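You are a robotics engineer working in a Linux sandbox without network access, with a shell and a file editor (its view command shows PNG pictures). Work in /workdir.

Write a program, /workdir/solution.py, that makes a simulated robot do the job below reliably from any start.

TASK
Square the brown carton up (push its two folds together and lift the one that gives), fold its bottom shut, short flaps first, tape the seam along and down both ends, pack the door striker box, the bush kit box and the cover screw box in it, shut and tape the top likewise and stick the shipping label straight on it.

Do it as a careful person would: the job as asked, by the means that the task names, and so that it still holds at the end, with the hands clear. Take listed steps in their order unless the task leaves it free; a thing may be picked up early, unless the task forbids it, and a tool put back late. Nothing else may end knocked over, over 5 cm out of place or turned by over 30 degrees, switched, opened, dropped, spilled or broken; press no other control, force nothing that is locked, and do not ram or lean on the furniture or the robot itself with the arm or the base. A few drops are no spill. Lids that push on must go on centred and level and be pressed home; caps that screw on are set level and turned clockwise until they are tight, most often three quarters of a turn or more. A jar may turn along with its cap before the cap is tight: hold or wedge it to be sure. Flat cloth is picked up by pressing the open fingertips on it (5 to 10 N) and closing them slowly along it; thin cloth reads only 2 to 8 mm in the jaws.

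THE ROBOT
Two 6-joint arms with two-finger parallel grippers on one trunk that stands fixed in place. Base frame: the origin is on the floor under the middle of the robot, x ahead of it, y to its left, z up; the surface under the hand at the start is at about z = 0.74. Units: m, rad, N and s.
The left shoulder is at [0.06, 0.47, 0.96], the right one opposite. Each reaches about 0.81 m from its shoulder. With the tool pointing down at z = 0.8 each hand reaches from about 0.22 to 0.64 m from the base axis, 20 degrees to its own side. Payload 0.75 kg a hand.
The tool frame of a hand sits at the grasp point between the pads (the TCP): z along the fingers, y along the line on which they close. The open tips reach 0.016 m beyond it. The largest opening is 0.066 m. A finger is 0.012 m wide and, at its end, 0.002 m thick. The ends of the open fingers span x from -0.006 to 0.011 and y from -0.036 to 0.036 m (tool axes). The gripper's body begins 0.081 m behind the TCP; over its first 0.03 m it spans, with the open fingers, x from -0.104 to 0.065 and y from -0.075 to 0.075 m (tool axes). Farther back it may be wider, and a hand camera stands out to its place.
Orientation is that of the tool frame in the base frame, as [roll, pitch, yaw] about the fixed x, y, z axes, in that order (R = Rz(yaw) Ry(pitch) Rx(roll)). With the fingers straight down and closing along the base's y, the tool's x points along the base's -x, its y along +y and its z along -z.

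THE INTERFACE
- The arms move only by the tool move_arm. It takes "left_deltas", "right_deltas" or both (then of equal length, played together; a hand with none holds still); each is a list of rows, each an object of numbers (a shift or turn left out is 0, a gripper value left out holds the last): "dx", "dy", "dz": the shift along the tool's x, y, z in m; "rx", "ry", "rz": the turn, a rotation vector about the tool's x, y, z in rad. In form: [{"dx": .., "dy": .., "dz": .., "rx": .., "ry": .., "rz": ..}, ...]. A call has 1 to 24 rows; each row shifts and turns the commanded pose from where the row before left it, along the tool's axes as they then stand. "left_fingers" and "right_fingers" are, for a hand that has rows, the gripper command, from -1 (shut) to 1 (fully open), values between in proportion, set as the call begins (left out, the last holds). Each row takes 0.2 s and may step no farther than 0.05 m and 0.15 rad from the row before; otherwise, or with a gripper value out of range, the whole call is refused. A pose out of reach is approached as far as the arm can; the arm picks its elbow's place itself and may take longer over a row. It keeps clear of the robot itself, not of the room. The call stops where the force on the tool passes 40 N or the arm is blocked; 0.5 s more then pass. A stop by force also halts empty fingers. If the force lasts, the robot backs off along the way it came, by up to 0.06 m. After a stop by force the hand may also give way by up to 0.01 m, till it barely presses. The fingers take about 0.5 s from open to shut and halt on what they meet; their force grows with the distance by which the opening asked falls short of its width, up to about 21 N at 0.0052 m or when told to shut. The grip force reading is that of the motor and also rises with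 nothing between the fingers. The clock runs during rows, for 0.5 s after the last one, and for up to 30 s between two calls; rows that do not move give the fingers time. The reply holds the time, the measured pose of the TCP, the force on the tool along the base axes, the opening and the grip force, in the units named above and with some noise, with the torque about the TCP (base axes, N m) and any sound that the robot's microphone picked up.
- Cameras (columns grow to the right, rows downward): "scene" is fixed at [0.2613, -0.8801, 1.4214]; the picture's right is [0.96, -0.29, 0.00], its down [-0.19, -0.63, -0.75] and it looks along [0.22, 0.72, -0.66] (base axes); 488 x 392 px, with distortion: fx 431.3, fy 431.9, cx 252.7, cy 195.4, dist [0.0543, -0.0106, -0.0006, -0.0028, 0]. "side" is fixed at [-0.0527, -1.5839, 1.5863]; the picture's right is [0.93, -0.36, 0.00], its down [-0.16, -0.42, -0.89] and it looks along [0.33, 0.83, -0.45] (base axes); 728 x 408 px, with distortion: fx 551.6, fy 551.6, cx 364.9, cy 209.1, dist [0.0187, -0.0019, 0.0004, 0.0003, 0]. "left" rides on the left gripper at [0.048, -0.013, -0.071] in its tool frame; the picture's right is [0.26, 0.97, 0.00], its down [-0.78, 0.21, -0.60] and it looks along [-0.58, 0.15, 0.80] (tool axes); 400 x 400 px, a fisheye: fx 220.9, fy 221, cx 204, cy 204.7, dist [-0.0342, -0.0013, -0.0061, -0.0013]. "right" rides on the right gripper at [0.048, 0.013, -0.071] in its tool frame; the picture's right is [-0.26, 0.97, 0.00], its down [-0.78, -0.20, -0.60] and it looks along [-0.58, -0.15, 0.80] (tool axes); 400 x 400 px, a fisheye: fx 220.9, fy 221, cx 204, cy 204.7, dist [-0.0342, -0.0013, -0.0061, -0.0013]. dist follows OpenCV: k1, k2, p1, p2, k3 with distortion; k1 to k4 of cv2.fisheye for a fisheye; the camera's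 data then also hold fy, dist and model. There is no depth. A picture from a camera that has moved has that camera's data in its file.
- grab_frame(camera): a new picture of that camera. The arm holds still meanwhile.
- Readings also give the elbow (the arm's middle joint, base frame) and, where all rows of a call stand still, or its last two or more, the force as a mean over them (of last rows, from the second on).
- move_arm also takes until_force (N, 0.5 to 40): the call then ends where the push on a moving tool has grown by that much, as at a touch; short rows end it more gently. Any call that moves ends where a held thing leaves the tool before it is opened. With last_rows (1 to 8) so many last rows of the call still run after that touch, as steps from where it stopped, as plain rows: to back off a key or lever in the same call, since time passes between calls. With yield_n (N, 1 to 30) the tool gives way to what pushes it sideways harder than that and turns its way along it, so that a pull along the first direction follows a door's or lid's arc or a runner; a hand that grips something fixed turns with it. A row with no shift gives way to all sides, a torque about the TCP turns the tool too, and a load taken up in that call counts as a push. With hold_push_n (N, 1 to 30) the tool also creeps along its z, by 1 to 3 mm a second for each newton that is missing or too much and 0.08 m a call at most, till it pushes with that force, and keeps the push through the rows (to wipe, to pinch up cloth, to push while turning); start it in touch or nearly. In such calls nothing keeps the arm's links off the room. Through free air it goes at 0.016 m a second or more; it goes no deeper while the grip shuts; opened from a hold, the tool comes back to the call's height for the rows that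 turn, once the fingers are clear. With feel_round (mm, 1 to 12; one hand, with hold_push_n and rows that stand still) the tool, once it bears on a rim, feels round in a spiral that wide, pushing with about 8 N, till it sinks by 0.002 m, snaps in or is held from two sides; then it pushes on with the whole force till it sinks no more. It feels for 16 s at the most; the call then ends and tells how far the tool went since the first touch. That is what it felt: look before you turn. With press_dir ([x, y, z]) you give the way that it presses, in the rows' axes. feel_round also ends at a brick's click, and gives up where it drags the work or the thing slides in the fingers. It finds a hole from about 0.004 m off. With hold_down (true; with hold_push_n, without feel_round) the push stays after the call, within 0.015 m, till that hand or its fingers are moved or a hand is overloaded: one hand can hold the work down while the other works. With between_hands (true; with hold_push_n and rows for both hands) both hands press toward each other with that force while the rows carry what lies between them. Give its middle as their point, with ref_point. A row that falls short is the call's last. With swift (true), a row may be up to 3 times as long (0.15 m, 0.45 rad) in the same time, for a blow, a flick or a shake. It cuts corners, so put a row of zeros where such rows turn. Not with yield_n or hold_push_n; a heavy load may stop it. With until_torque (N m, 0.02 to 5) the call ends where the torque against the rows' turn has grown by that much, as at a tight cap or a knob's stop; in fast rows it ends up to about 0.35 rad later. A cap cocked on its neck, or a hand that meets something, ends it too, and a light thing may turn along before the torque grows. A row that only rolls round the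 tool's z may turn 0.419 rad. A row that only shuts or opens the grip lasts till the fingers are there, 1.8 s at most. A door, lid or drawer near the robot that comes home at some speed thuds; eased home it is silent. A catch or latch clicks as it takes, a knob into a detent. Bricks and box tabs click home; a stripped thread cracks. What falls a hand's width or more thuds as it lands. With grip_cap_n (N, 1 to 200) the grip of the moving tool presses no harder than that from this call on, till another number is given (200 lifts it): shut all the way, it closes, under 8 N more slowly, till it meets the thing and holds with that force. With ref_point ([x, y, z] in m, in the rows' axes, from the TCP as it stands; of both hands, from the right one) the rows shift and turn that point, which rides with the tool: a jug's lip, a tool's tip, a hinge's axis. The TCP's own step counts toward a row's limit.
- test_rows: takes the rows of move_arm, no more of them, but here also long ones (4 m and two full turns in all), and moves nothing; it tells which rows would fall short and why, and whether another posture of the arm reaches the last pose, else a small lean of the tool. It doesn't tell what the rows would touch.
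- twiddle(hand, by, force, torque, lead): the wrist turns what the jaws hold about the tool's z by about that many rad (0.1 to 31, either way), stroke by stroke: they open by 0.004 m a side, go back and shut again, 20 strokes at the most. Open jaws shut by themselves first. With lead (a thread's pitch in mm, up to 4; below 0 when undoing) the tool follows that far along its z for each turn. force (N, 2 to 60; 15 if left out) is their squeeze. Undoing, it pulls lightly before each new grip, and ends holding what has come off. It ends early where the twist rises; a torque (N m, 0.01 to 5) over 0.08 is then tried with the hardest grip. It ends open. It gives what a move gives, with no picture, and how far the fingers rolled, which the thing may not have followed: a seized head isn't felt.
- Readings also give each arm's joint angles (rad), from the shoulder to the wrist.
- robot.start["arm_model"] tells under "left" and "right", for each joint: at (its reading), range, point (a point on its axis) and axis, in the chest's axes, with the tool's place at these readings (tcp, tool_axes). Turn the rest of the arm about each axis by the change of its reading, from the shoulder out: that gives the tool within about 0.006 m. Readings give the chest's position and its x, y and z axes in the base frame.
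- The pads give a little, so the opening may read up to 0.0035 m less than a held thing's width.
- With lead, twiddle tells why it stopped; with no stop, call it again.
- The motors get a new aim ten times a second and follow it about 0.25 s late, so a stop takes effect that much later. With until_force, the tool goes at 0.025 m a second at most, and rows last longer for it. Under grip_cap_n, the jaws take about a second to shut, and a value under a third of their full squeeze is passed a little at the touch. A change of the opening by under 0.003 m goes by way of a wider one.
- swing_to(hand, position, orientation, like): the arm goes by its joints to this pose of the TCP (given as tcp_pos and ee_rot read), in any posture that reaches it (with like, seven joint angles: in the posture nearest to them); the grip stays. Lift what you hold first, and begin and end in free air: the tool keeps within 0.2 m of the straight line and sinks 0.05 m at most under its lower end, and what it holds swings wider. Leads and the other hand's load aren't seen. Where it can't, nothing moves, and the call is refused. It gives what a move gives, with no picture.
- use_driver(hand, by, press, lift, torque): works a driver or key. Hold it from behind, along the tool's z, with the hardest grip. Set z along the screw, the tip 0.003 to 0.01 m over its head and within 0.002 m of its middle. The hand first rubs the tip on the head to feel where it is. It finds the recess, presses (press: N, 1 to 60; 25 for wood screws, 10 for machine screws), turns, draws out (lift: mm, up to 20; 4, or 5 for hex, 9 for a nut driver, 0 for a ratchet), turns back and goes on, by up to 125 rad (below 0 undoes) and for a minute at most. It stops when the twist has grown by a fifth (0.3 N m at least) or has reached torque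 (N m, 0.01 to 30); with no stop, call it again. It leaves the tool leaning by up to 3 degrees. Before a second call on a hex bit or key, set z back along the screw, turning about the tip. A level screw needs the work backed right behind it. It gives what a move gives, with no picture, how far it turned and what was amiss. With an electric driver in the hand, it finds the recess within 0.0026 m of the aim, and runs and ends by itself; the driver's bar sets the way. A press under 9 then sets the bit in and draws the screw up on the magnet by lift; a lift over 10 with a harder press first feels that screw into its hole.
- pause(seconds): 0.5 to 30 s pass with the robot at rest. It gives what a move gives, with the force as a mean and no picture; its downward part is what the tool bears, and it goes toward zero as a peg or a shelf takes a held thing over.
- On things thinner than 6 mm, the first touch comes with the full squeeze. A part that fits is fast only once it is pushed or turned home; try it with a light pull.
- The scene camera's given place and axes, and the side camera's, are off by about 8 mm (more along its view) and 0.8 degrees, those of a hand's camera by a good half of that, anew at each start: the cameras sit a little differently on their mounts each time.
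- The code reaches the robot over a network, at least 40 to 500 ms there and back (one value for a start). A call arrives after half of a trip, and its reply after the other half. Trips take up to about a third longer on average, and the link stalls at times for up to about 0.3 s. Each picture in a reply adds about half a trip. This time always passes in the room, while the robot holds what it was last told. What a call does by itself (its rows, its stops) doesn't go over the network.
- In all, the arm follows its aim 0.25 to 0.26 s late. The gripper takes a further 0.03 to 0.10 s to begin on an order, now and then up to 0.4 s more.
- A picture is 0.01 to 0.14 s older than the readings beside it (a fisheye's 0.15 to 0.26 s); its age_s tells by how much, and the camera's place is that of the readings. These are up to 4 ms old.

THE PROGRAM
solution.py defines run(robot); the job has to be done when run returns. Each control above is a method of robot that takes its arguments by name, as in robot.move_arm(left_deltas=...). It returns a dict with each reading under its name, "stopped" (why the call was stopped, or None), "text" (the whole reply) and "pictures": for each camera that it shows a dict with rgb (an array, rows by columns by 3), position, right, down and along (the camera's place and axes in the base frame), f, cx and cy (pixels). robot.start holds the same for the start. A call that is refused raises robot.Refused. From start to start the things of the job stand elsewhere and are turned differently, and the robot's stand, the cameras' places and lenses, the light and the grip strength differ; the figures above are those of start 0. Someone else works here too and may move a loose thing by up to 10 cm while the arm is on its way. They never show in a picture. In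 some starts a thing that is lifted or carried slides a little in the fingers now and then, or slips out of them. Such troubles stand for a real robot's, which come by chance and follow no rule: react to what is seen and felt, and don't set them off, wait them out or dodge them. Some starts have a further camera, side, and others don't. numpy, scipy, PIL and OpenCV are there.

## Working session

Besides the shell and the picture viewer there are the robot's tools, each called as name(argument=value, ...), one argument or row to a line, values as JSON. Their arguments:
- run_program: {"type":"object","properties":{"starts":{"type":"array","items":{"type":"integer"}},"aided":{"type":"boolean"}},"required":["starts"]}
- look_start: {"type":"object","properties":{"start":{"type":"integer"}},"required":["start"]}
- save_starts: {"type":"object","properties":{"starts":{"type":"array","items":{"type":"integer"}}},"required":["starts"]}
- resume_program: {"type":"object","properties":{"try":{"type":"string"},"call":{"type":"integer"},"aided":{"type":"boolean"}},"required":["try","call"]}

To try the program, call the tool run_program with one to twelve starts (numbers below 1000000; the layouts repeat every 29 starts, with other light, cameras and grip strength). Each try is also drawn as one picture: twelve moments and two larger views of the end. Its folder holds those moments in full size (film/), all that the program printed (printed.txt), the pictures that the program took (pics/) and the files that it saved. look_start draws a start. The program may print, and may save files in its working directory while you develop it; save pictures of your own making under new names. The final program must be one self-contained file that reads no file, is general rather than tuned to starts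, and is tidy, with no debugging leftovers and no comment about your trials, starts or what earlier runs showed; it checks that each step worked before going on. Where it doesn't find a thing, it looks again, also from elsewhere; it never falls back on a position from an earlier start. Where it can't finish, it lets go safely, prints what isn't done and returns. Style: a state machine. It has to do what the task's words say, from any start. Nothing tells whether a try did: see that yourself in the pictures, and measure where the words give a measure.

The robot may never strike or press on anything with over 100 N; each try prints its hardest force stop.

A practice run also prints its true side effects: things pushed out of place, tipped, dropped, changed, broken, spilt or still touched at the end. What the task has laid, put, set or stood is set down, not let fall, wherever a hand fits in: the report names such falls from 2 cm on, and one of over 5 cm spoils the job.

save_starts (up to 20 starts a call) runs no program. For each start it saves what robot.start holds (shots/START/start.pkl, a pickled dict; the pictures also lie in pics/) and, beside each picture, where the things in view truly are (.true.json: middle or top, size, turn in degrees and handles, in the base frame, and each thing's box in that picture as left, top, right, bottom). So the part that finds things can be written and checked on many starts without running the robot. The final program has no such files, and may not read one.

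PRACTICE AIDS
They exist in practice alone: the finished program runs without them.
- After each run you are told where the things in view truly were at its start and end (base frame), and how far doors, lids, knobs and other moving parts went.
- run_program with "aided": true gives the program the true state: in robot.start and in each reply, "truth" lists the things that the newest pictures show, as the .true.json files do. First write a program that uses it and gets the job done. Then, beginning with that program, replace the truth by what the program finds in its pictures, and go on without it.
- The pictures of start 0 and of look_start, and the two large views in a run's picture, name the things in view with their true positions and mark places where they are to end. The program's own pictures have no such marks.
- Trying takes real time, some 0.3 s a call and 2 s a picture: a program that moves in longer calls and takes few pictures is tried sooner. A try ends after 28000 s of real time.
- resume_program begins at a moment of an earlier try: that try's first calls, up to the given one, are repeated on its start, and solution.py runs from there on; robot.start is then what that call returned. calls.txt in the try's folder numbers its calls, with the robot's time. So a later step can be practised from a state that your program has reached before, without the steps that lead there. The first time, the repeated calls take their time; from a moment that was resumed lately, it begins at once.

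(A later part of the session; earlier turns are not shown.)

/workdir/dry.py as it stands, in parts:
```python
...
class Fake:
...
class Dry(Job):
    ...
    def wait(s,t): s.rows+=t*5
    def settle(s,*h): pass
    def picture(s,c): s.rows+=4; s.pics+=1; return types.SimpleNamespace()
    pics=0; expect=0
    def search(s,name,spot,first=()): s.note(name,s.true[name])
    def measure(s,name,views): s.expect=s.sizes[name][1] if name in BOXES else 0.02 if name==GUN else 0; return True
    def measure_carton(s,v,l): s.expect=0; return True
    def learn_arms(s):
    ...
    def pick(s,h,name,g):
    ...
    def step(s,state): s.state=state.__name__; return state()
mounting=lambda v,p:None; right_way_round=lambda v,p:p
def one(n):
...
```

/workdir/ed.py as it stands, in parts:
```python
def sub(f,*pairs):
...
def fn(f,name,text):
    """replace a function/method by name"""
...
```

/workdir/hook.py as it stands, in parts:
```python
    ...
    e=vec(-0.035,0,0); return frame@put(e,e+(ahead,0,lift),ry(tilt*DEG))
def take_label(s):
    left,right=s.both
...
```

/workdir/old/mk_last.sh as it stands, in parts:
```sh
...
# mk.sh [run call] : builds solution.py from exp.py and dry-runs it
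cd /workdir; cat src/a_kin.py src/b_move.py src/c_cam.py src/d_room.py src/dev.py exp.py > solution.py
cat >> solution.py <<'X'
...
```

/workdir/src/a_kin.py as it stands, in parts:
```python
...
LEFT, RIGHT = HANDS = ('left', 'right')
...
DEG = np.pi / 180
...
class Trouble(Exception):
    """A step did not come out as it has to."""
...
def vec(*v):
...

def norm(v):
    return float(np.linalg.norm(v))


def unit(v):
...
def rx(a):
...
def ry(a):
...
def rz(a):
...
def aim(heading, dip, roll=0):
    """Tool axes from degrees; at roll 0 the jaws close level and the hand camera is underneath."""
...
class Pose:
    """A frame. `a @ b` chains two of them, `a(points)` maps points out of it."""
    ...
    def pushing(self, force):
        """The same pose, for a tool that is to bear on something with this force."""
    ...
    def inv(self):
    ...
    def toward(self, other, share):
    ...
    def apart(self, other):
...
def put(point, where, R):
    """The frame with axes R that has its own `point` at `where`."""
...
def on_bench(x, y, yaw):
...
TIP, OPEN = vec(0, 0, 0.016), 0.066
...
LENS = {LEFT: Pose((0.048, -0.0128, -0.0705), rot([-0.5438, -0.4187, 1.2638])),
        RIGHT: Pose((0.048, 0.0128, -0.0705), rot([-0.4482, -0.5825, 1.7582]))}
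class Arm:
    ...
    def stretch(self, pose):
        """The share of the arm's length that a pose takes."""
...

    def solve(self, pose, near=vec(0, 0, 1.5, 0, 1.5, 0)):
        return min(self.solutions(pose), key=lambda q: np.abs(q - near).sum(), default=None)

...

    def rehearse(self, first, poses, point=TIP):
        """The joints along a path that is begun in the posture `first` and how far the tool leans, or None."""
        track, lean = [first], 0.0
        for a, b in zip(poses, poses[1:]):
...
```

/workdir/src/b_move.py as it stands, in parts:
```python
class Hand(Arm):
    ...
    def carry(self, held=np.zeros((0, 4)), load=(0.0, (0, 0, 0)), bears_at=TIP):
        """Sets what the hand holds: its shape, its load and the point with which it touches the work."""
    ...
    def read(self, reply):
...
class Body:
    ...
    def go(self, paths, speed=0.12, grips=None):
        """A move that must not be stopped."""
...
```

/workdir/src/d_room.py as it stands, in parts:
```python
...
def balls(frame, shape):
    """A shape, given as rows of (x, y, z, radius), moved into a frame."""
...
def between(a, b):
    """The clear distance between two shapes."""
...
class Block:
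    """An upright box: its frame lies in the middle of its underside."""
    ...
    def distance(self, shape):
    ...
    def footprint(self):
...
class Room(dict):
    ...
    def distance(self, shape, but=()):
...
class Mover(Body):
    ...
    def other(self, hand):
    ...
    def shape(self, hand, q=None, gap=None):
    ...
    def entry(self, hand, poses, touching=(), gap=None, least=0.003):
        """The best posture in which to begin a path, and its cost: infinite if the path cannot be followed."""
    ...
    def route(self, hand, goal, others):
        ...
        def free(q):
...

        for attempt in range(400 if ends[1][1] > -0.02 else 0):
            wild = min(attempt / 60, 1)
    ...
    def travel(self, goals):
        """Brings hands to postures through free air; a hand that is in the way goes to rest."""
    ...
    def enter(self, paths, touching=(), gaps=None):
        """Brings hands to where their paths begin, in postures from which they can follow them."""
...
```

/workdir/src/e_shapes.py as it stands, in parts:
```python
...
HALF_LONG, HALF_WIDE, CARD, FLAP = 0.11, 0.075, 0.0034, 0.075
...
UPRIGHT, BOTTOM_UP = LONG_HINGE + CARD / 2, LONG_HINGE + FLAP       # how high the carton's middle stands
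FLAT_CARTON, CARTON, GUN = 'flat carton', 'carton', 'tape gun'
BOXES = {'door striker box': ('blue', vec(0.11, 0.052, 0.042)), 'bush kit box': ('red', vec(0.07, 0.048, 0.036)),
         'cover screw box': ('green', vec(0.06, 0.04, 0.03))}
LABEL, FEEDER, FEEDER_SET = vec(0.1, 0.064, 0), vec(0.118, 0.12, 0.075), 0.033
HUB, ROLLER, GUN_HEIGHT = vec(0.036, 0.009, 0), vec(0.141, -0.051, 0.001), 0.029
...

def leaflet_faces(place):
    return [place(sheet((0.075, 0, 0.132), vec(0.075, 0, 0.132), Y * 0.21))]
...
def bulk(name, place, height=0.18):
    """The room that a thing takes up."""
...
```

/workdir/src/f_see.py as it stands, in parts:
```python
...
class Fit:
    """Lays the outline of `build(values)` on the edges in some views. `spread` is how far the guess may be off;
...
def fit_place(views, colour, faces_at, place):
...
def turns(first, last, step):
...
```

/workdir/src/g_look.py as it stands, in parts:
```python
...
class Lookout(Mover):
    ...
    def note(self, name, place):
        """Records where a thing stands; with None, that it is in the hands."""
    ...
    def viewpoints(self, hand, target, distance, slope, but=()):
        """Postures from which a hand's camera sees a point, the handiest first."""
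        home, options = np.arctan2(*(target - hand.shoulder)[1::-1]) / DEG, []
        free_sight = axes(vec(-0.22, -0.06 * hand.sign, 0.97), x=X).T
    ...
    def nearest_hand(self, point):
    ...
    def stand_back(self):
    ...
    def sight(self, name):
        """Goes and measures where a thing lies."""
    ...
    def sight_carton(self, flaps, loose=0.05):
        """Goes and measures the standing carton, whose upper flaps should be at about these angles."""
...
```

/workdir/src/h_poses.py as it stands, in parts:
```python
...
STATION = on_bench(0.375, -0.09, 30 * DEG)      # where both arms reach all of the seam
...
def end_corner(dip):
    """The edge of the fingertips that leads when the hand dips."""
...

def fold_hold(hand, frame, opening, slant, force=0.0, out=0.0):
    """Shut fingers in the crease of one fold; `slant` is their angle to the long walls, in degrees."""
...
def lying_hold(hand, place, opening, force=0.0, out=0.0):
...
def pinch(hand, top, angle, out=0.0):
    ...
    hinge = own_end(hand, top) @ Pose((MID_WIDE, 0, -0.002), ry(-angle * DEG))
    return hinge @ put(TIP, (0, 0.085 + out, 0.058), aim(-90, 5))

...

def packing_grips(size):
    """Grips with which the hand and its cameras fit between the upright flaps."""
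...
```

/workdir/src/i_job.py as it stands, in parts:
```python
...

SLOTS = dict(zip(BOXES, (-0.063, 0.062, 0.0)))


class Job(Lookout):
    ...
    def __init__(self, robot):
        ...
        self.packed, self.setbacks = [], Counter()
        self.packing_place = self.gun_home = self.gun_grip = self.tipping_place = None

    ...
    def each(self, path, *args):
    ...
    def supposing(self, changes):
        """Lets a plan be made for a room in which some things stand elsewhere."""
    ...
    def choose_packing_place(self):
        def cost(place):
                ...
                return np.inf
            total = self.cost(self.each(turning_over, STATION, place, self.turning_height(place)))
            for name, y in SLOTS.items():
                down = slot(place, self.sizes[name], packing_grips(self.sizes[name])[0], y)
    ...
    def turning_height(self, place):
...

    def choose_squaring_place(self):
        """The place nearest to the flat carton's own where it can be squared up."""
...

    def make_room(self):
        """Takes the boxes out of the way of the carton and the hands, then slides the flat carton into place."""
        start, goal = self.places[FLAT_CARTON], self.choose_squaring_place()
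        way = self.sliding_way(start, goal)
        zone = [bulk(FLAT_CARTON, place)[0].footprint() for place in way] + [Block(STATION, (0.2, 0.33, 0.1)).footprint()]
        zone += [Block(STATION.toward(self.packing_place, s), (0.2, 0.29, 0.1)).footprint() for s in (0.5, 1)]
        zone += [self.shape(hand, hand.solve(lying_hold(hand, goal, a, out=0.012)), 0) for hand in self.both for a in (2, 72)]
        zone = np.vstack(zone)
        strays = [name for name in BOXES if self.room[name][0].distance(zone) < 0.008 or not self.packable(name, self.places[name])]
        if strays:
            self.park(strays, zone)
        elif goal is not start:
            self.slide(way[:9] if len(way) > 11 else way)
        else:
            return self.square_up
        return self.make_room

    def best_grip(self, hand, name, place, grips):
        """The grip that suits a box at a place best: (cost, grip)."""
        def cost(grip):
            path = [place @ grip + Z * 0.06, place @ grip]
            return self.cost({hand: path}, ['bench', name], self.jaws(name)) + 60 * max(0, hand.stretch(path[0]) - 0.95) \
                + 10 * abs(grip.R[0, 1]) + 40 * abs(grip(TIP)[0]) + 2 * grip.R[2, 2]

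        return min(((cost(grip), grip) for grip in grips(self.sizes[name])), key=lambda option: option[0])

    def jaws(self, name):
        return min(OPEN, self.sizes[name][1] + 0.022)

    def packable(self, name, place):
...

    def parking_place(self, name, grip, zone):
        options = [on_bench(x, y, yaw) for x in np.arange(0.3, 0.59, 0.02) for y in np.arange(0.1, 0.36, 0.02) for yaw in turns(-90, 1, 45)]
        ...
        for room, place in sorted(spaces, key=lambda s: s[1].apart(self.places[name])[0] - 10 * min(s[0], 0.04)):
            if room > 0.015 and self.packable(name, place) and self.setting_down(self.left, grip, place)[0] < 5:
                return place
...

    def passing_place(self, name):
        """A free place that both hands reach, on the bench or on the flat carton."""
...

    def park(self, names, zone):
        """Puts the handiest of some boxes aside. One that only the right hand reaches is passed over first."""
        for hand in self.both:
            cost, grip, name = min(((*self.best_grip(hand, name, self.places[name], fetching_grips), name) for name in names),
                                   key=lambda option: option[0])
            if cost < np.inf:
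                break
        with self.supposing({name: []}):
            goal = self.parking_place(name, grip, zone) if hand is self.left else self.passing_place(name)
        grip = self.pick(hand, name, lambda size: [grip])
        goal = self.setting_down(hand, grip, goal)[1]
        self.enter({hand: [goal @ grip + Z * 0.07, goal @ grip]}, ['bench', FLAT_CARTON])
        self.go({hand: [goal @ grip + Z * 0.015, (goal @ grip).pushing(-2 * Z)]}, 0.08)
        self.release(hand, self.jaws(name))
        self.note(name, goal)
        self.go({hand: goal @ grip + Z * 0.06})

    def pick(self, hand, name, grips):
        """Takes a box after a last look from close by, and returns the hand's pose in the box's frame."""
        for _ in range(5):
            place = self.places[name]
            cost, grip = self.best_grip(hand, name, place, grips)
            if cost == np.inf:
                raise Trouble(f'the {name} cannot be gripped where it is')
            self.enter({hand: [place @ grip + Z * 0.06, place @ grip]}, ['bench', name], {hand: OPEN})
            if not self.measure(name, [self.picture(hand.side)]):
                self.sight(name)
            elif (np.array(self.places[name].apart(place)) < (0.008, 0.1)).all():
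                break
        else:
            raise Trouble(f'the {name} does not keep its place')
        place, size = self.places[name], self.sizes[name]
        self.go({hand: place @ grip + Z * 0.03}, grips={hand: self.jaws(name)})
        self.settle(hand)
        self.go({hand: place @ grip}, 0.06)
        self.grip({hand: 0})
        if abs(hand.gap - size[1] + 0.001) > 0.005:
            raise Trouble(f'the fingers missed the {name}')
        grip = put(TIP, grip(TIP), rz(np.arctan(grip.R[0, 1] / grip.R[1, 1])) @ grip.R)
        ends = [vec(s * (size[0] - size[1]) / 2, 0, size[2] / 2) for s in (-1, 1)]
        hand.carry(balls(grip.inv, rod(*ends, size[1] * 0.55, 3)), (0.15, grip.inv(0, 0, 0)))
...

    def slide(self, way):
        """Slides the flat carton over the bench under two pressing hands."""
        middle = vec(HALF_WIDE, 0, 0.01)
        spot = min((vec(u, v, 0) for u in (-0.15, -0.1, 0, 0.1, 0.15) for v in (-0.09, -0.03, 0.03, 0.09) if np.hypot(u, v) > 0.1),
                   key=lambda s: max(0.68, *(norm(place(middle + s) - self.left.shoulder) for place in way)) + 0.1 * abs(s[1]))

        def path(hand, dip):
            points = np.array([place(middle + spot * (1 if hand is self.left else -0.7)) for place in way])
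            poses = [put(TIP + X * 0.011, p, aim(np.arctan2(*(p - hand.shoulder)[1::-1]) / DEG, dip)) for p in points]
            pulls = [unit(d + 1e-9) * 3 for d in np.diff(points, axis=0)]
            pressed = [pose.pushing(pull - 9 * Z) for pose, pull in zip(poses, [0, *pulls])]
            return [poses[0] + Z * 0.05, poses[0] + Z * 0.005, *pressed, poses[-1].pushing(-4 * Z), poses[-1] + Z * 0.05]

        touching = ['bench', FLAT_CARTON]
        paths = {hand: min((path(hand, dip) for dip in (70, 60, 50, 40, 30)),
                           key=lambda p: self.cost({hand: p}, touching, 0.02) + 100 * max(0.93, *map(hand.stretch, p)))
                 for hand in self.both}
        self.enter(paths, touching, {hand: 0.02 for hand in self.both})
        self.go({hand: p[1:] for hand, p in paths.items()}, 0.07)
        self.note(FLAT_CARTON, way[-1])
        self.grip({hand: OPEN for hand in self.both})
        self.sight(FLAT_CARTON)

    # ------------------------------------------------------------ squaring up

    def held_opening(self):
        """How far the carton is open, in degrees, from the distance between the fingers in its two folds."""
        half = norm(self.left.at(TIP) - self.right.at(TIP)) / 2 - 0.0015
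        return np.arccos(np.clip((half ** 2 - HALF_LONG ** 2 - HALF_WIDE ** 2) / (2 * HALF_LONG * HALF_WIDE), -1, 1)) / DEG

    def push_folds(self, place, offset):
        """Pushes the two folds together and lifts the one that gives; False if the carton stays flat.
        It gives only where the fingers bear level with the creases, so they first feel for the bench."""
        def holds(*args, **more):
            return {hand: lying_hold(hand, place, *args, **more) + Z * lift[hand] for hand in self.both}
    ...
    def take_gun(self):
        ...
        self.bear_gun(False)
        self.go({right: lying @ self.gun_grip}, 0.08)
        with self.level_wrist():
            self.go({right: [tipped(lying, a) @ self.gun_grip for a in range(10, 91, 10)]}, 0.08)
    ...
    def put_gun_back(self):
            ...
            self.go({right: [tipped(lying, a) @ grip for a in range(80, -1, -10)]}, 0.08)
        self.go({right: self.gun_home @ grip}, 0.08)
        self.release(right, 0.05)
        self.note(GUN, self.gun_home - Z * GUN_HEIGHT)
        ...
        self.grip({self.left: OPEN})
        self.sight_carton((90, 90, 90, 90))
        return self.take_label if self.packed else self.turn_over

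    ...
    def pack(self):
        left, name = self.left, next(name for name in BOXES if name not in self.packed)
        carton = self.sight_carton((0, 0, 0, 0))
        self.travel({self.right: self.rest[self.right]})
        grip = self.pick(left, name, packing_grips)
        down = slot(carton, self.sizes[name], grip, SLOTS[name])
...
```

View /workdir/v/m.png

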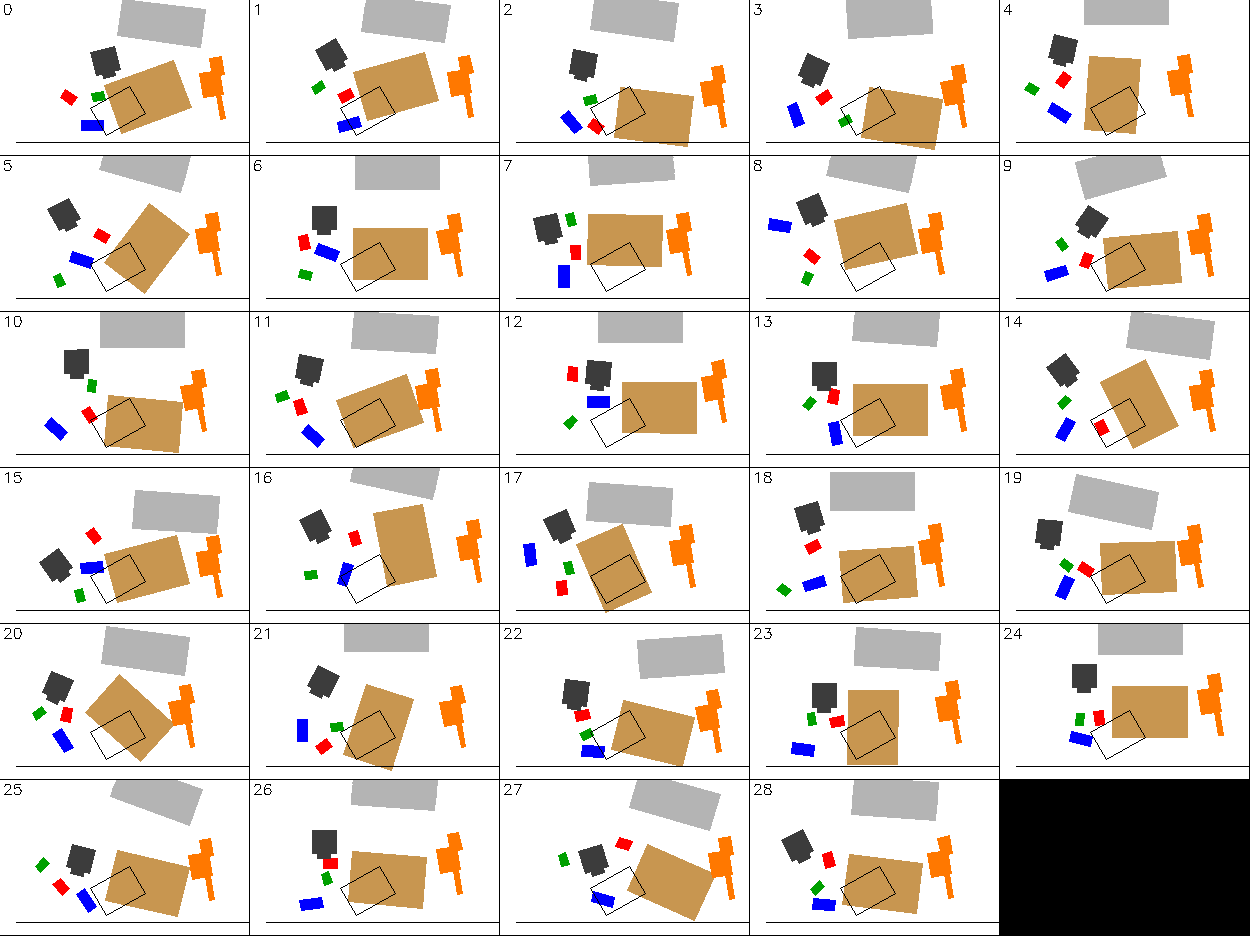

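```bash
cd /workdir; export OMP_NUM_THREADS=1 OPENBLAS_NUM_THREADS=1; cat >> src/h_poses.py <<'E'


def label_grip(skew, roll):
    """Fingers on a corner of the label's free end, one above the other."""
    return put(TIP + X * 0.0025, LABEL_END + Y * 0.016, aim(skew, 0, roll))


def raised(label, tilt, lift=0.0, ahead=0.0):
    """The frame of a label whose free end is bent up and lifted."""
    return label @ put(LABEL_END, LABEL_END + (ahead, 0, lift), ry(tilt * DEG))


def peeling(feeder, grip, tilt):
    label = feeder + Z * FEEDER[2]
    pose, back = raised(label, tilt) @ grip, -(label @ grip).R[:, 2]
    return [pose + back * 0.05 + Z * 0.04, pose + back * 0.035, pose,
            *(raised(label, tilt + 5, *lift) @ grip for lift in ((0.03, 0.005), (0.06, 0.02), (0.11, 0.01)))]


def label_seat(top):
    """Where the label belongs: on the middle of the far top flap, along the carton."""
    return top @ Pose(X * 0.038, rz(-np.pi / 2))


def laying(top, grip):
    low = raised(label_seat(top), 12, 0.016) @ grip
    return [low + Z * 0.06, low + Z * 0.025, low, low @ Pose(-Z * 0.045), low @ Pose(-Z * 0.07) + Z * 0.08]


def pat(top, x, z=0.0, force=0.0):
    return (label_seat(top) @ put(end_corner(60), (x, 0, z), aim(180, 60))).pushing(-force * Z)


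def watching(top):
    """The right hand's way from where it sees the label to where it presses it."""
    return [label_seat(top) @ put(LENS[RIGHT].p, (0.125, 0, 0.17), aim(180, 25)), pat(top, 0.04, 0.03), pat(top, -0.045)]
E
python3 - <<'E'
from ed import *
sub('e','''LABEL, FEEDER, FEEDER_SET = vec(0.1, 0.064, 0), vec(0.118, 0.12, 0.075), 0.033''','''LABEL, LABEL_END, FEEDER, FEEDER_SET = vec(0.1, 0.064, 0), vec(-0.037, 0, 0), vec(0.118, 0.12, 0.075), 0.033''',
'''def leaflet_faces(''','''def drooping_label_faces(label, droop):
    xs = np.linspace(-0.5, 0.5, 5) * LABEL[0]
    edge = np.c_[xs, np.full(5, LABEL[1] / 2), -droop * (xs / LABEL[0] + 0.5) ** 2]
    return [label(np.array([a, b, b * (1, -1, 1), a * (1, -1, 1)])) for a, b in zip(edge, edge[1:])]


def leaflet_faces(''')
fn('i','take_label','''
    # ------------------------------------------------------------ labelling

    def label_plan(self, place):
        """The best way to label a carton that stands at a place: (cost, grip, the left hand's way to peel the label)."""
        top, plans = place + Z * 2 * UPRIGHT, []
        with self.supposing({CARTON: bulk(CARTON, place, self.height)}):
            for skew, roll in product((-30, -45, -60), (90, -90)):
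                grip = label_grip(skew, roll)
                cost = self.cost({self.left: laying(top, grip)}, [CARTON], 0) + abs(skew + 45) / 30
                for tilt in (20, 30):
                    path = peeling(self.places['label'], grip, tilt)
                    plans.append((cost + self.cost({self.left: path}, ['label'], 0.03) + tilt / 10 - 2, grip, path))
        return min(plans, key=lambda plan: plan[0])

    def make_room_for_label(self):
        now = self.places[CARTON]
        for place in (now, *(STATION + vec(x, y, 0) for x, y in ((-0.03, -0.03), (-0.04, -0.08), (-0.02, -0.13)))):
            if self.room.space(bulk(CARTON, place)[0], [CARTON]) > 0.02 and self.label_plan(place)[0] < 4:
                if place is now:
                    return self.take_label
                self.clamp_along(self.each(shifting, now, place, self.middle, 10), place)
                self.sight_carton(SHUT)
                return self.take_label
        raise Trouble('there is no room to take the label')

    def take_label(self):
        left = self.left
        self.sight('label')
        _, self.label_grip, path = self.label_plan(self.places[CARTON])
        self.enter({left: path}, ['label'], {left: 0.03})
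        self.go({left: path[1]})
        self.settle(left)
        self.go({left: path[2]}, 0.04)
        self.grip({left: 0})
        self.go({left: path[3:]}, 0.04)
        left.carry(balls(self.label_grip.inv, np.c_[np.vstack(drooping_label_faces(Pose(), 0.02)), np.zeros(16)]))
        return self.lay_label

    def lay_label(self):
        """Measures how the label hangs in the fingers, lays it on the carton and hands it over to the right hand."""
        left, right, top = self.left, self.right, self.top
        self.enter({left: laying(top, self.label_grip), right: watching(top)}, [CARTON], {right: OPEN})
        view, held = self.picture(RIGHT), left.at @ self.label_grip.inv

        def slip(v):
            return put(LABEL_END, LABEL_END + v[:3], rz(v[3]))

        fit = Fit([view], 'white', lambda v: drooping_label_faces(held @ slip(v) @ Pose(R=rx(v[4])), v[5]),
                  (0, 0, 0, 0, 0, 0.018), (0.008, 0.008, 0.002, 0.15, 0.05, 0.008))
        print('   label', fit.share, fit.counts, fit.values.round(4))  # DEV
        if fit.share < 0.5:
            raise Trouble('the label is not in the fingers')
        path = laying(top, slip(fit.values * (1, 1, 0, 1, 0, 0)).inv @ self.label_grip)
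        self.go({left: path[1]}, 0.05)
        self.settle(left)
        self.go({left: path[2]}, 0.03)
        self.go({right: pat(top, 0.04, 0.03)}, grips={right: 0.036})
        self.go({right: [pat(top, 0.04, 0, 5), pat(top, 0.04, 0.012), pat(top, 0.02, 0.012), pat(top, 0.02, 0, 5)]}, 0.05)
        self.release(left, 0.008)
        self.go({left: path[3]}, 0.03)
        self.go({left: path[4]})
        return self.press_label

    def press_label(self):
        top = self.top
        for x in np.linspace(0.045, -0.045, 10):
            self.go({self.right: [self.right.aim.pushing((0, 0, 0)) + Z * 0.01, pat(top, x, 0.01), pat(top, x, 0, 6), pat(top, x, 0, 6)]}, 0.06)
        self.go({self.right: [pat(top, -0.045, 0.03), watching(top)[0]]}, grips={self.right: OPEN})
        seat = label_seat(top) - Z * FEEDER[2]
        fit, place = fit_place([self.picture(RIGHT)], 'white', label_faces, seat)
        print('   stuck', fit.share, place.apart(seat), self.robot.T.get('shipping label'))  # DEV
        if fit.share < 0.6 or place.apart(seat)[1] > 6 * DEG:
            raise Trouble('the label does not lie flat and straight')
        self.stand_back()
        return None
''')
sub('i',"self.gun_grip = self.tipping_place = None","self.gun_grip = self.tipping_place = self.label_grip = None",
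"SLOTS = dict(zip(BOXES, (-0.063, 0.062, 0.0)))\n","SLOTS = dict(zip(BOXES, (-0.063, 0.062, 0.0)))\nSHUT = (90, 90, 90, 90)\n","self.sight_carton((90, 90, 90, 90))","self.sight_carton(SHUT)")
sub('dry.py',"mounting=lambda v,p:None;","Fit=lambda v,c,b,g,s:types.SimpleNamespace(share=1,counts=0,values=np.array(g,float)); fit_place=lambda v,c,f,p:(types.SimpleNamespace(share=1),p); Fake.T={}; _p=print\ndef print(*a,**k):\n    if 'flush' in k or __name__!='__main__' or 'dry.py' not in sys.argv[0]: _p(*a,**k)\nmounting=lambda v,p:None;",
"    def settle(s,*h): pass\n","    def settle(s,*h): pass\n    def snap(s,*h): pass\n    def clamp_along(s,p,e):\n        if 'label' in s.state: s.notes.append('shift'+str(e.p[:2].round(2)))\n        super().clamp_along(p,e)\n")
E
time python3 dry.py 2>&1 | cut -c1-330
```

```text
0 OK park-ld, park-lb, park-lc, slide5, fold_long_fl:l hits stand t818 p74 cpu14
1 OK park-lc, park-ld, park-lb, slide4, square_up:r hits tape gun, fold_long_fl:l hits stand t843 p74 cpu15
2 OK park-lc, park-lb, park-ld, slide3, fold_long_fl:l hits stand t805 p74 cpu14
3 OK park-lc, park-lb, slide4, fold_long_fl:l hits stand t809 p73 cpu14
4 OK park-ld, slide9, slide4, fold_long_fl:l hits stand t793 p74 cpu13
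5 OK park-ld, park-rb, park-lb, slide8, fold_long_fl:l hits stand t838 p74 cpu14
6 OK park-ld, slide3, fold_long_fl:l hits stand t795 p72 cpu15
7 FAIL make_room Trouble('the work is out of reach') ["self.enter({hand: [goal @ grip + Z * 0.07, goal @ grip]}, ['bench', FL"] park-lb, park-ld, park-lc t137 p24 cpu7
8 OK park-lb, slide7, fold_long_fl:l hits stand t792 p72 cpu12
9 OK park-lb, square_up:r hits tape gun, fold_long_fl:l hits stand t780 p70 cpu12
10 OK park-lb, park-lc, slide3, fold_long_fl:l hits stand t806 p73 cpu13
11 OK park-ld, slide4, fold_long_fl:l hits stand t807 p72 cpu13
12 OK park-lc, park-ld, park-lb, fold_long_fl:l hits stand t805 p72 cpu14
13 OK park-ld, park-lb, slide3, square_up:r hits tape gun, fold_long_fl:l hits stand t845 p73 cpu17
14 OK park-ld, park-lb, slide9, square_up:r hits tape gun, fold_long_fl:l hits stand t845 p73 cpu16
15 OK park-ld, park-lc, park-rb, park-lb, slide4, take_gun:r hits leaflet, put_gun_back:r lean6, put_gun_back:r hits leaflet, set_at_stati:l hits label, fold_long_fl:l hits stand t833 p75 cpu18
16 FAIL make_room Trouble('the work is out of reach') ['self.enter(paths, touching, {hand: 0.02 for hand in self.both})'] park-lc, park-ld, park-rb, park-lb, slide9 t160 p25 cpu8
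17 OK survey:arms, park-lb, park-lc, slide9, slide8, fold_long_fl:l hits stand t821 p75 cpu16
18 OK park-ld, fold_long_fl:l hits stand t788 p70 cpu12
19 OK park-ld, park-lc, park-lb, slide3, fold_long_fl:l hits stand t813 p74 cpu16
20 FAIL make_room Trouble('there is no room to put the door striker box aside') ["raise Trouble(f'there is no room to put the {name} aside')"] survey:arms, park-lb t126 p22 cpu8
21 OK park-lb, park-lc, slide9, slide7, square_up:r hits tape gun, fold_long_fl:l hits stand t831 p75 cpu18
22 FAIL make_room Trouble('the bush kit box cannot be gripped where it is') ["raise Trouble(f'the {name} cannot be gripped where it is')"] park-ld, park-lc, park-rb t135 p23 cpu7
23 OK park-lc, park-lb, slide9, slide5, fold_long_fl:l hits stand t853 p75 cpu19
24 OK survey:arms, park-ld, park-lc, park-lb, slide4, fold_long_fl:l hits stand t830 p74 cpu15
25 OK park-lb, park-ld, slide3, fold_long_fl:l hits stand t801 p73 cpu16
26 OK park-ld, park-lc, park-rb, make_room:r hits label, park-lb, fold_long_fl:l hits stand t840 p73 cpu17
27 FAIL make_room Trouble('the work is out of reach') ['self.enter(paths, touching, {hand: 0.02 for hand in self.both})'] park-ld, park-rb, park-lb, slide5 t163 p24 cpu6
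28 OK survey:arms, park-ld, park-lc, park-lb, fold_long_fl:l hits stand t847 p72 cpu14
real	3m28.747s
user	6m43.768s
sys	0m0.261s
```

```bash
cd /workdir; export OMP_NUM_THREADS=1 OPENBLAS_NUM_THREADS=1; python3 - <<'E'
from ed import *
sub('i',"return self.take_label if self.packed","return self.make_room_for_label if self.packed")
sub('h',"(0, 0.085 + out, 0.058), aim(-90, 5))","(0, 0.085 + out, 0.058), aim(-90, 1 + 4 * hand.sign))")
E
python3 dry.py -v 0 1 9 13 15 24 25 12 2>&1 | cut -c1-700
```

```text
0 OK park-ld, park-lb, park-lc, slide5 t822 p74 cpu15
1 OK park-lc, park-ld, park-lb, slide4, square_up:r hits tape gun[ 0.44 -0.43  0.76]12 t855 p74 cpu16
9 OK park-lb, square_up:r hits tape gun[ 0.42 -0.42  0.79]18, square_up:r hits tape gun[ 0.42 -0.42  0.77]19, square_up:r hits tape gun[ 0.42 -0.42  0.76]19, square_up:r hits tape gun[ 0.42 -0.41  0.76]19, square_up:r hits tape gun[ 0.42 -0.41  0.77]19, square_up:r hits tape gun[ 0.42 -0.41  0.78]19, square_up:r hits tape gun[ 0.42 -0.41  0.79]19 t776 p70 cpu14
13 OK park-ld, park-lb, slide3, square_up:r hits tape gun[ 0.44 -0.38  0.76]12 t841 p73 cpu16
15 FAIL make_room_for_label Trouble('there is no room to take the label') ["raise Trouble('there is no room to take the label')"] park-ld, park-lc, park-rb, park-lb, slide4, take_gun:r hits leaflet[ 0.39 -0.58  0.76]32, take_gun:r hits leaflet[ 0.42 -0.56  0.76]32, take_gun:r hits leaflet[ 0.45 -0.55  0.76]32, take_gun:r hits leaflet[ 0.48 -0.54  0.76]32, take_gun:r hits leaflet[ 0.51 -0.53  0.76]32, put_gun_back:r lean6, put_gun_back:r hits leaflet[ 0.51 -0.53  0.75]32, put_gun_back:r hits leaflet[ 0.48 -0.54  0.75]32, put_gun_back:r hits leaflet[ 0.45 -0.55  0.76]32, put_gun_back:r hits leaflet[ 0.42 -0.56  0.76]32, put_gun_back:r hits leaflet[ 0.39 -0.58  0.76]32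, set_at_stati:l hits labe
24 OK survey:arms[array([ 1.1,  0.8,  0.6, -0.2,  1.1,  2.3]), array([0.7, 0.2, 1.6, 0. , 1.4, 0.7])], survey:arms[array([ 1.1,  0.9,  0.6, -0.2,  1.2,  2.2]), array([0.7, 0.2, 1.6, 0. , 1.4, 0.7])], survey:arms[array([ 1.1,  0.8,  0.6, -0.2,  1.2,  2. ]), array([0.7, 0.2, 1.6, 0. , 1.4, 0.7])], survey:arms[array([ 1.1,  0.8,  0.7, -0.3,  1.2,  1.8]), array([0.7, 0.2, 1.6, 0. , 1.4, 0.7])], survey:arms[array([ 1.2,  0.7,  0.7, -0.4,  1.2,  1.6]), array([0.7, 0.2, 1.6, 0. , 1.4, 0.7])], survey:arms[array([ 1.2,  0.7,  0.7, -0.5,  1.1,  1.4]), array([0.7, 0.2, 1.6, 0. , 1.4, 0.7])], park-ld, park-lc, park-lb, slide4 t826 p74 cpu14
25 OK park-lb, park-ld, slide3 t806 p73 cpu15
12 OK park-lc, park-ld, park-lb t799 p72 cpu14
```

```bash
cd /workdir; export OMP_NUM_THREADS=1 OPENBLAS_NUM_THREADS=1; cat > /tmp/a.py <<'E'
exec(open('/workdir/src/why.py').read())
class D(Dry):
    def slide(s,w):
        print('way',[(*p.p[:2].round(2).tolist(),round(p.yaw/DEG)) for p in w]); super().slide(w)
    def entries(s,paths,touching=()):
        try: return super().entries(paths,touching)
        except Trouble:
            for h,p in paths.items():
                if s.entry(h,p,touching,least=-0.02)[0] is None: print([x.p.round(2).tolist() for x in p]); why(s,h,p,touching)
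            raise
for n in (16,27):
    try: D(n).run()
    except Trouble as e: print(e)
E
python3 /tmp/a.py | cut -c1-250
```

```text
way [(0.47, -0.29, 11), (0.46, -0.28, 3), (0.45, -0.27, -5), (0.45, -0.26, -12), (0.44, -0.26, -20), (0.44, -0.25, -28), (0.43, -0.24, -36), (0.43, -0.23, -43), (0.43, -0.23, -51)]
[[0.38, -0.22, 0.82], [0.38, -0.22, 0.77], [0.38, -0.22, 0.77], [0.38, -0.2, 0.77], [0.39, -0.18, 0.77], [0.39, -0.16, 0.77], [0.4, -0.15, 0.77], [0.42, -0.14, 0.77], [0.43, -0.13, 0.77], [0.44, -0.12, 0.77], [0.46, -0.12, 0.77], [0.46, -0.12, 0.77],
left stretch [1.14 1.14 1.14 1.11 1.08 1.07 1.05 1.04 1.04 1.05 1.05 1.05 1.06]
the work is out of reach
way [(0.45, -0.29, -114), (0.42, -0.26, -108), (0.41, -0.25, -102), (0.39, -0.23, -96), (0.38, -0.22, -90)]
[[0.4, -0.19, 0.82], [0.4, -0.19, 0.77], [0.4, -0.19, 0.77], [0.36, -0.16, 0.77], [0.34, -0.16, 0.77], [0.31, -0.15, 0.77], [0.29, -0.15, 0.77], [0.29, -0.15, 0.77], [0.29, -0.15, 0.82]]
left stretch [1.12 1.12 1.12 1.06 1.03 1.01 0.99 0.99 0.99]
the work is out of reach
```

```bash
cd /workdir; export OMP_NUM_THREADS=1 OPENBLAS_NUM_THREADS=1; cat > /tmp/a.py <<'E'
exec(open('/workdir/src/why.py').read())
class D(Dry):
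    def slide(s,w):
        s.dbg=1; super().slide(w)
    dbg=0
    def cost(s,paths,touching=(),gap=OPEN):
        if s.dbg and s.left in paths and paths[s.left][0].R[2,2]>-0.7: why(s,s.left,paths[s.left][::3],touching,gap)
        return super().cost(paths,touching,gap)
for n in (16,27):
    try: D(n).run()
    except Trouble as e: print(e)
E
python3 /tmp/a.py | cut -c1-200
```

```text
left stretch [0.98 0.96 0.9  0.89 0.9 ]
left stretch [0.95 0.93 0.87 0.86 0.86]
 first [ 1.14  1.11  0.85 -0.06  0.06  0.04]
   0 [ 1.13  1.15  0.96 -0.2  -0.08  0.17] lean0 room0.015 {'bench': -0.0, 'flat carton': 0.001}
   1 [ 1.07  1.03  1.22 -0.01 -0.22 -0.01] lean0 room0.015 {'bench': -0.0}
   2 [ 1.    1.02  1.25 -0.02 -0.24 -0.01] lean0 room0.015 {'bench': -0.0}
   3 [ 0.98  0.92  1.25  0.01 -0.14 -0.03] lean0 room0.015 {}
the work is out of reach
left stretch [0.96 0.9  0.84]
 first [1.09 1.11 0.76 0.03 0.36 0.01]
   0 [1.12 1.05 1.07 0.02 0.11 0.02] lean0 room0.032 {'bench': 0.014, 'flat carton': 0.002}
   1 [ 1.2   0.93  1.34  0.24 -0.04 -0.2 ] lean0 room-0.003 {'bench': 0.014, 'stand': -0.003}
left stretch [0.92 0.87 0.81]
 first [ 1.09  1.06  0.98 -0.02  0.02  0.07]
   0 [ 1.12  1.05  1.2   0.05 -0.19 -0.01] lean0 room0.015 {'bench': -0.0, 'flat carton': 0.001}
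   1 [ 1.21  0.94  1.45  0.04 -0.33  0.  ] lean0 room-0.008 {'bench': -0.0, 'stand': -0.008}
the work is out of reach
```

```bash
cd /workdir; export OMP_NUM_THREADS=1 OPENBLAS_NUM_THREADS=1; python3 - <<'E'
from ed import *
sub('d','''        for attempt in range(400 if ends[1][1] > -0.02 else 0):''','''        for attempt in range(400 if ends[1][1] > -0.02 and between(self.shape(hand, goal), others) > 0.005 else 0):''')
sub('h','''def fold_hold(''','''def dragging(points, headings, dip, force):
    """Fingertips that come down on a thing, take it along some points and leave it."""
    poses = [put(TIP + X * 0.011, p, aim(heading, dip)) for p, heading in zip(points, headings)]
    pulls = [unit(d + 1e-9) / 3 for d in np.diff(points, axis=0)]
    pressed = [pose.pushing((pull - Z) * force) for pose, pull in zip(poses, [0, *pulls])]
    return [poses[0] + Z * 0.05, poses[0] + Z * 0.005, *pressed, poses[-1].pushing(-Z * force / 2), poses[-1] + Z * 0.05]


def fold_hold(''')
sub('a','''    def solve(self''','''    def heading(self, point):
        """The direction from the shoulder to a point, in degrees."""
        return np.arctan2(*(point - self.shoulder)[1::-1]) / DEG

    def solve(self''')
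sub('g','''home, options = np.arctan2(*(target - hand.shoulder)[1::-1]) / DEG, []''','''home, options = hand.heading(target), []''')
sub('i','''            total = self.cost(self.each(turning_over, STATION, place, self.turning_height(place)))
''','''            total = self.cost(self.each(turning_over, STATION, place, self.turning_height(place))) \\
                + self.cost(self.each(shifting, place, STATION, UPRIGHT, 0))
''','''        self.go({right: lying @ self.gun_grip}, 0.08)
''','''        self.go({right: [put(HUB, self.gun_home(HUB), lying.R) @ self.gun_grip, lying @ self.gun_grip]}, 0.08)
''','''        self.go({right: self.gun_home @ grip}, 0.08)
''','''        self.go({right: [put(HUB, self.gun_home(HUB), lying.R) @ grip, self.gun_home @ grip]}, 0.08)
''')
fn('i','choose_squaring_place','''
    def can_square(self, place, space):
        with self.supposing({name: [] for name in (FLAT_CARTON, *BOXES)}):
            return abs(place.yaw + np.pi / 2) < 16 * DEG and 0.345 < place.p[0] < 0.47 \\
                and self.room.space(bulk(FLAT_CARTON, place)[0]) > space and self.cost(self.each(self.squaring, place), ['bench'], 0) < 16

    def choose_squaring_place(self):
        """The place nearest to the flat carton's own where it can be squared up."""
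        now = self.places[FLAT_CARTON]
        if self.can_square(now, 0.008) and self.can_square(now - Y * 0.005, 0):
            return now
        options = [on_bench(x, y, yaw) for x in (0.38, 0.41, 0.44) for y in np.arange(-0.22, -0.02, 0.015) for yaw in turns(-100, -79, 10)]
        options.sort(key=lambda place: place.apart(now)[0] + 0.1 * place.apart(now)[1] + 0.25 * abs(place.yaw + np.pi / 2))
        for slack, place in product((0.015, 0.005), options):
            if all(self.can_square(place + d * slack, 0.015) for d in (-Y, X, Y * 0.5)):
                return place
        raise Trouble('there is no room to square the carton up')
''')
fn('i','make_room','''
    def make_room(self):
        """Takes the boxes out of the way of the carton and the hands, then slides the flat carton into place."""
        start, goal = self.places[FLAT_CARTON], self.choose_squaring_place()
        way = self.sliding_way(start, goal)
        zone = [bulk(FLAT_CARTON, place)[0].footprint() for place in way] + [Block(STATION, (0.2, 0.33, 0.1)).footprint()]
        zone += [Block(STATION.toward(self.packing_place, s), (0.2, 0.29, 0.1)).footprint() for s in (0.5, 1)]
        zone += [self.shape(hand, hand.solve(lying_hold(hand, goal, a, out=0.012)), 0) for hand in self.both for a in (2, 72)]
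        zone = np.vstack(zone)
        in_the_way = [name for name in BOXES if self.room[name][0].distance(zone) < 0.008]
        if self.park(in_the_way + [name for name in self.awkward_boxes() if name not in in_the_way], zone):
            return self.make_room
        if in_the_way:
            raise Trouble(f'the {in_the_way[0]} cannot be put aside')
        if goal is start:
            return self.square_up
        self.slide(way[:9] if len(way) > 11 else way)
        return self.make_room
''')
fn('i','best_grip','''
    def best_grip(self, hand, name, place, grips):
        """The grip that suits a box at a place best: (cost, grip)."""
        def cost(grip):
            path = [place @ grip + Z * 0.06, place @ grip]
            return self.cost({hand: path}, ['bench', name], self.jaws(name)) + 60 * max(0, hand.stretch(path[0]) - 0.95) \\
                + 10 * abs(grip.R[0, 1]) + 40 * abs(grip(TIP)[0]) + 2 * grip.R[2, 2]

        if self.room['label'][1].distance(Block(place, self.sizes[name]).footprint()) < 0.004:
            return np.inf, None
        return min(((cost(grip), grip) for grip in grips(self.sizes[name])), key=first)
''')
fn('i','packable','''
    def packable(self, name, place, gone=()):
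        with self.supposing({**{n: [] for n in (FLAT_CARTON, name, *gone)}, CARTON: [Block(self.packing_place, (0.18, 0.25, 0.18))]}):
            return self.best_grip(self.left, name, place, packing_grips)[0] < 2.5

    def awkward_boxes(self):
        """The boxes that the left hand could not pack from where they stand, in whatever order."""
        gone = list(self.packed)
        for name in (*BOXES, *BOXES):
            if name not in gone and self.packable(name, self.places[name], gone):
                gone.append(name)
        return [name for name in BOXES if name not in gone]
''')
fn('i','parking_place','''
    def parking_places(self, name, zone):
        def space(place):
            block = Block(place, self.sizes[name] + (0, 0.02, 0))
            ground = block.footprint()
            return min(block.distance(zone), self.room.space(block, [name]), ground[:, 0].min() - 0.235, 0.42 - ground[:, 1].max())

        options = [on_bench(x, y, yaw) for x in np.arange(0.3, 0.59, 0.02) for y in np.arange(0.1, 0.37, 0.02) for yaw in turns(-90, 1, 45)]
        spaces = [(space(place), place) for place in options]
        for room, place in sorted(spaces, key=lambda s: s[1].apart(self.places[name])[0] - 10 * min(s[0], 0.04)):
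            if room > 0.015 and self.packable(name, place, BOXES):
                yield place
''')
fn('i','passing_place','''
    def passing_places(self, name, _zone):
        """Free places that both hands reach, on the bench or on the flat carton."""
        flat = self.places[FLAT_CARTON]
        for y, x in product(np.arange(0.06, -0.21, -0.02), (0.36, 0.32, 0.4, 0.44, 0.52)):
            place = on_bench(x, y, -20 * DEG)
            if max(norm(place.p - hand.shoulder) for hand in self.both) > 0.72 or y < self.places[name].p[1]:
                continue
            if self.room.space(Block(place, self.sizes[name]), [name]) > 0.025:
                yield place
            elif flat and (np.abs(flat.inv(place.p) - X * HALF_WIDE) < (0.155, 0.095, 1)).all():
                yield place + Z * 0.011
''')
fn('i','setting_down','')
fn('i','park','''
    def park(self, names, zone):
        """Moves one of some boxes to a better place; False if none can be moved.
        One that only the right hand reaches is passed over first, one that is hemmed in is drawn free."""
        hemmed_in = list(names)
        for hand, places in ((self.left, self.parking_places), (self.right, self.passing_places)):
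            plans = [(*self.best_grip(hand, name, self.places[name], fetching_grips), name) for name in hemmed_in]
            for _, grip, name in sorted((plan for plan in plans if plan[0] < np.inf), key=first):
                hemmed_in.remove(name)
                held = aligned(grip)
                for goal in (place @ Pose(R=rz(turn)) for place in places(name, zone) for turn in (0, np.pi)):
                    if self.cost({hand: [goal @ held + Z * 0.07, goal @ held]}, ['bench', FLAT_CARTON, name], self.jaws(name)) < 3:
                        self.pick(hand, name, lambda size: [grip])
                        self.set_down(hand, name, goal, held)
                        return True
        return any(self.draw_free(name) for name in hemmed_in)

    def set_down(self, hand, name, goal, grip):
        self.enter({hand: [goal @ grip + Z * 0.07, goal @ grip]}, ['bench', FLAT_CARTON])
        self.go({hand: [goal @ grip + Z * 0.015, (goal @ grip).pushing(-2 * Z)]}, 0.08)
        self.release(hand, self.jaws(name))
        self.note(name, goal)
        self.go({hand: goal @ grip + Z * 0.06})

    def draw_free(self, name):
        """Drags a box by its top to where there is more room; False if it cannot be done."""
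        place, size, plans = self.sight(name), self.sizes[name], []
        for hand, pull, heading, dip in product(self.both, range(0, 360, 45), range(-60, 61, 30), (45, 65)):
            shift = rz(place.yaw + pull * DEG) @ X * 0.04
            spaces = [min(self.room.space(Block(place + shift * s, size), [name]), 0.04) for s in (0, 0.5, 1)]
            if spaces[0] - 0.002 < spaces[1] and spaces[0] + 0.005 < spaces[2]:
                path = dragging([place(0, 0, size[2]), place(0, 0, size[2]) + shift], [heading] * 2, dip, 5)
                plans.append((self.cost({hand: path}, [name], 0.02) - 200 * spaces[2], hand, path))
        cost, hand, path = min(plans, key=first, default=(np.inf, None, None))
        if cost < np.inf:
            self.enter({hand: path}, [name], {hand: 0.02})
            self.go({hand: path[1:]}, 0.04)
            self.grip({hand: OPEN})
            self.sight(name)
        return cost < np.inf
''')
sub('i','''        grip = put(TIP, grip(TIP), rz(np.arctan(grip.R[0, 1] / grip.R[1, 1])) @ grip.R)
''','''        grip = aligned(grip)
''','''        left, name = self.left, next(name for name in BOXES if name not in self.packed)
        carton = self.sight_carton((0, 0, 0, 0))
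        self.travel({self.right: self.rest[self.right]})
''','''        left, carton = self.left, self.sight_carton((0, 0, 0, 0))
        self.travel({self.right: self.rest[self.right]})
        waiting = [name for name in BOXES if name not in self.packed]
        cost, name = min(((max(self.best_grip(left, name, self.places[name], packing_grips)[0], 2.5), name) for name in waiting), key=first)
        if cost > 6:
            if not self.park(waiting, Block(carton, (0.2, 0.29, 0.1)).footprint()):
                raise Trouble(f'the {name} cannot be taken from where it is')
            return self.pack
''',"return min(plans, key=lambda plan: plan[0])","return min(plans, key=first)")
sub('h','''def packing_grips(''','''def aligned(grip):
    """A box turns square to the jaws as they shut on it."""
    return put(TIP, grip(TIP), rz(np.arctan(grip.R[0, 1] / grip.R[1, 1])) @ grip.R)


def packing_grips(''')
sub('a','''def norm(v):''','''def first(items):
    return items[0]


def norm(v):''','''    def rehearse(self, first, poses, point=TIP):
        """The joints along a path that is begun in the posture `first` and how far the tool leans, or None."""
        track, lean = [first], 0.0''','''    def rehearse(self, start, poses, point=TIP):
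        """The joints along a path that is begun in the posture `start` and how far the tool leans, or None."""
        track, lean = [start], 0.0''')
s=open('src/d_room.py').read(); open('src/d_room.py','w').write(s.replace('first','start'))
sub('g',"key=lambda option: option[0]","key=first")
fn('i','slide','''
    def slide(self, way):
        """Slides the flat carton under two pressing hands; where only one reaches it, that draws it nearer."""
        middle, touching = vec(HALF_WIDE, 0, 0.01), ['bench', FLAT_CARTON]

        def plan(places, spots):
            total, paths = 0, {}
            for hand, spot in spots.items():
                points = [place(middle + spot) for place in places]
                options = (dragging(points, map(hand.heading, points), dip, 9) for dip in (70, 60, 50, 40, 30))
                cost, paths[hand] = min(((self.cost({hand: p}, touching, 0.02) + 100 * max(0.93, *map(hand.stretch, p)), p)
                                         for p in options), key=first)
                total += cost
            return total, paths, places[-1]

        def plans():
            for places in (way, way[:len(way) // 2 + 1]):
                spots = [vec(u, v, 0) for u in (-0.15, -0.1, 0, 0.1, 0.15) for v in (-0.09, -0.03, 0.03, 0.09) if np.hypot(u, v) > 0.1]
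                spots.sort(key=lambda s: max(0.68, *(norm(p(middle + s) - self.left.shoulder) for p in places)) + 0.1 * abs(s[1]))
                yield from (plan(places, {self.left: spot, self.right: -0.7 * spot}) for spot in spots[:3])
            nearer = way[0] + unit(STATION.p - way[0](HALF_WIDE, 0, 0)) * 0.05
            yield plan([way[0], nearer], {self.nearest_hand(way[0](middle)): 0})

        for cost, paths, end in plans():
            if cost < np.inf:
                break
        else:
            raise Trouble('the flat carton is out of reach')
        self.enter(paths, touching, {hand: 0.02 for hand in paths})
        self.go({hand: path[1:] for hand, path in paths.items()}, 0.07)
        self.note(FLAT_CARTON, end)
        self.grip({hand: OPEN for hand in paths})
        self.sight(FLAT_CARTON)
''')
sub('i',"for tilt in (20, 30):","for tilt in (20, 30, 40):","product((-30, -45, -60), (90, -90))","product((-30, -45, -60, -72), (90, -90))")
fn('i','make_room_for_label','''
    def make_room_for_label(self):
        now = self.places[CARTON]
        if self.label_plan(now)[0] > 4:
            others = [STATION + vec(x, y, 0) for x, y in ((-0.03, -0.03), (-0.04, -0.08), (-0.02, -0.13), (0.04, -0.08))]
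            place = min([now] + [p for p in others if self.room.space(bulk(CARTON, p)[0], [CARTON]) > 0.04],
                        key=lambda p: self.label_plan(p)[0] + 30 * p.apart(now)[0])
            if place is not now:
                self.clamp_along(self.each(shifting, now, place, self.middle, 10), place)
                self.sight_carton(SHUT)
        return self.take_label
''')
sub('dry.py',"    def slide(s,w)","""    def draw_free(s,name):
        s.notes.append('draw-'+name[0]); s.drawn=name; r=super().draw_free(name); s.drawn=None; return r
    drawn=None
    def go(s,paths,*a,**k):
        super().go(paths,*a,**k)
        if s.drawn: p,=paths.values(); s.note(s.drawn,s.places[s.drawn]+(p[-1].p-p[0].p)*(1,1,0))
    def slide(s,w)""")
E
time python3 dry.py 2>&1 | cut -c1-330
```

```text
0 OK park-ld, park-lb, park-lc, slide5 t826 p74 cpu24
1 OK park-lc, park-ld, park-lb, slide5 t860 p74 cpu22
2 OK park-lc, park-lb, park-ld, slide4 t836 p74 cpu22
3 OK park-lc, park-lb, slide4 t811 p73 cpu21
4 OK park-ld, slide9, slide4 t796 p74 cpu18
5 OK park-ld, park-rb, park-lb, slide8 t858 p74 cpu19
6 OK park-ld, slide3 t803 p72 cpu20
7 OK park-lb, park-ld, park-lc, slide7 t829 p74 cpu19
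8 OK park-lb, slide7 t793 p72 cpu17
9 OK park-lb, slide2 t815 p72 cpu18
10 OK park-lb, park-lc, slide3 t807 p73 cpu19
11 OK park-ld, slide5 t817 p72 cpu17
12 OK park-lc, park-ld, park-lb t811 p72 cpu18
13 OK park-ld, draw-b, park-lb, slide3 t867 p75 cpu23
14 OK park-ld, park-lb, slide9 t861 p73 cpu20
15 FAIL turn_over Trouble('the work is out of reach') ['goals = self.entries(paths)'] park-ld, park-lc, park-rb, park-lb, slide4, take_gun:r hits leaflet, put_gun_back:r lean6, put_gun_back:r hits leaflet t428 p45 cpu30
16 OK park-lc, park-ld, park-rb, park-lb, slide9, slide9, slide6 t880 p79 cpu22
17 OK park-lb, park-lc, slide9, slide8, take_gun:r hits leaflet, put_gun_back:r hits leaflet t840 p75 cpu19
18 OK park-ld t794 p70 cpu16
19 OK park-ld, park-lc, park-lb, slide3 t814 p74 cpu20
20 OK park-lb, park-ld, slide6 t807 p73 cpu17
21 OK park-lb, park-lc, slide9, slide7 t827 p75 cpu22
22 OK park-ld, park-lc, draw-b, park-lb t848 p74 cpu19
23 OK park-lc, park-lb, slide9, slide5 t842 p75 cpu23
24 OK park-ld, park-lc, park-lb, slide4 t841 p74 cpu19
25 OK park-lb, park-ld, slide3 t813 p73 cpu18
26 OK park-ld, park-lc, draw-b, park-lb t847 p74 cpu19
27 OK park-ld, park-rb, park-lb, slide5, slide3 t861 p76 cpu17
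28 OK park-ld, park-lc, park-lb t851 p72 cpu16
real	4m52.692s
user	9m41.189s
sys	0m0.323s
```

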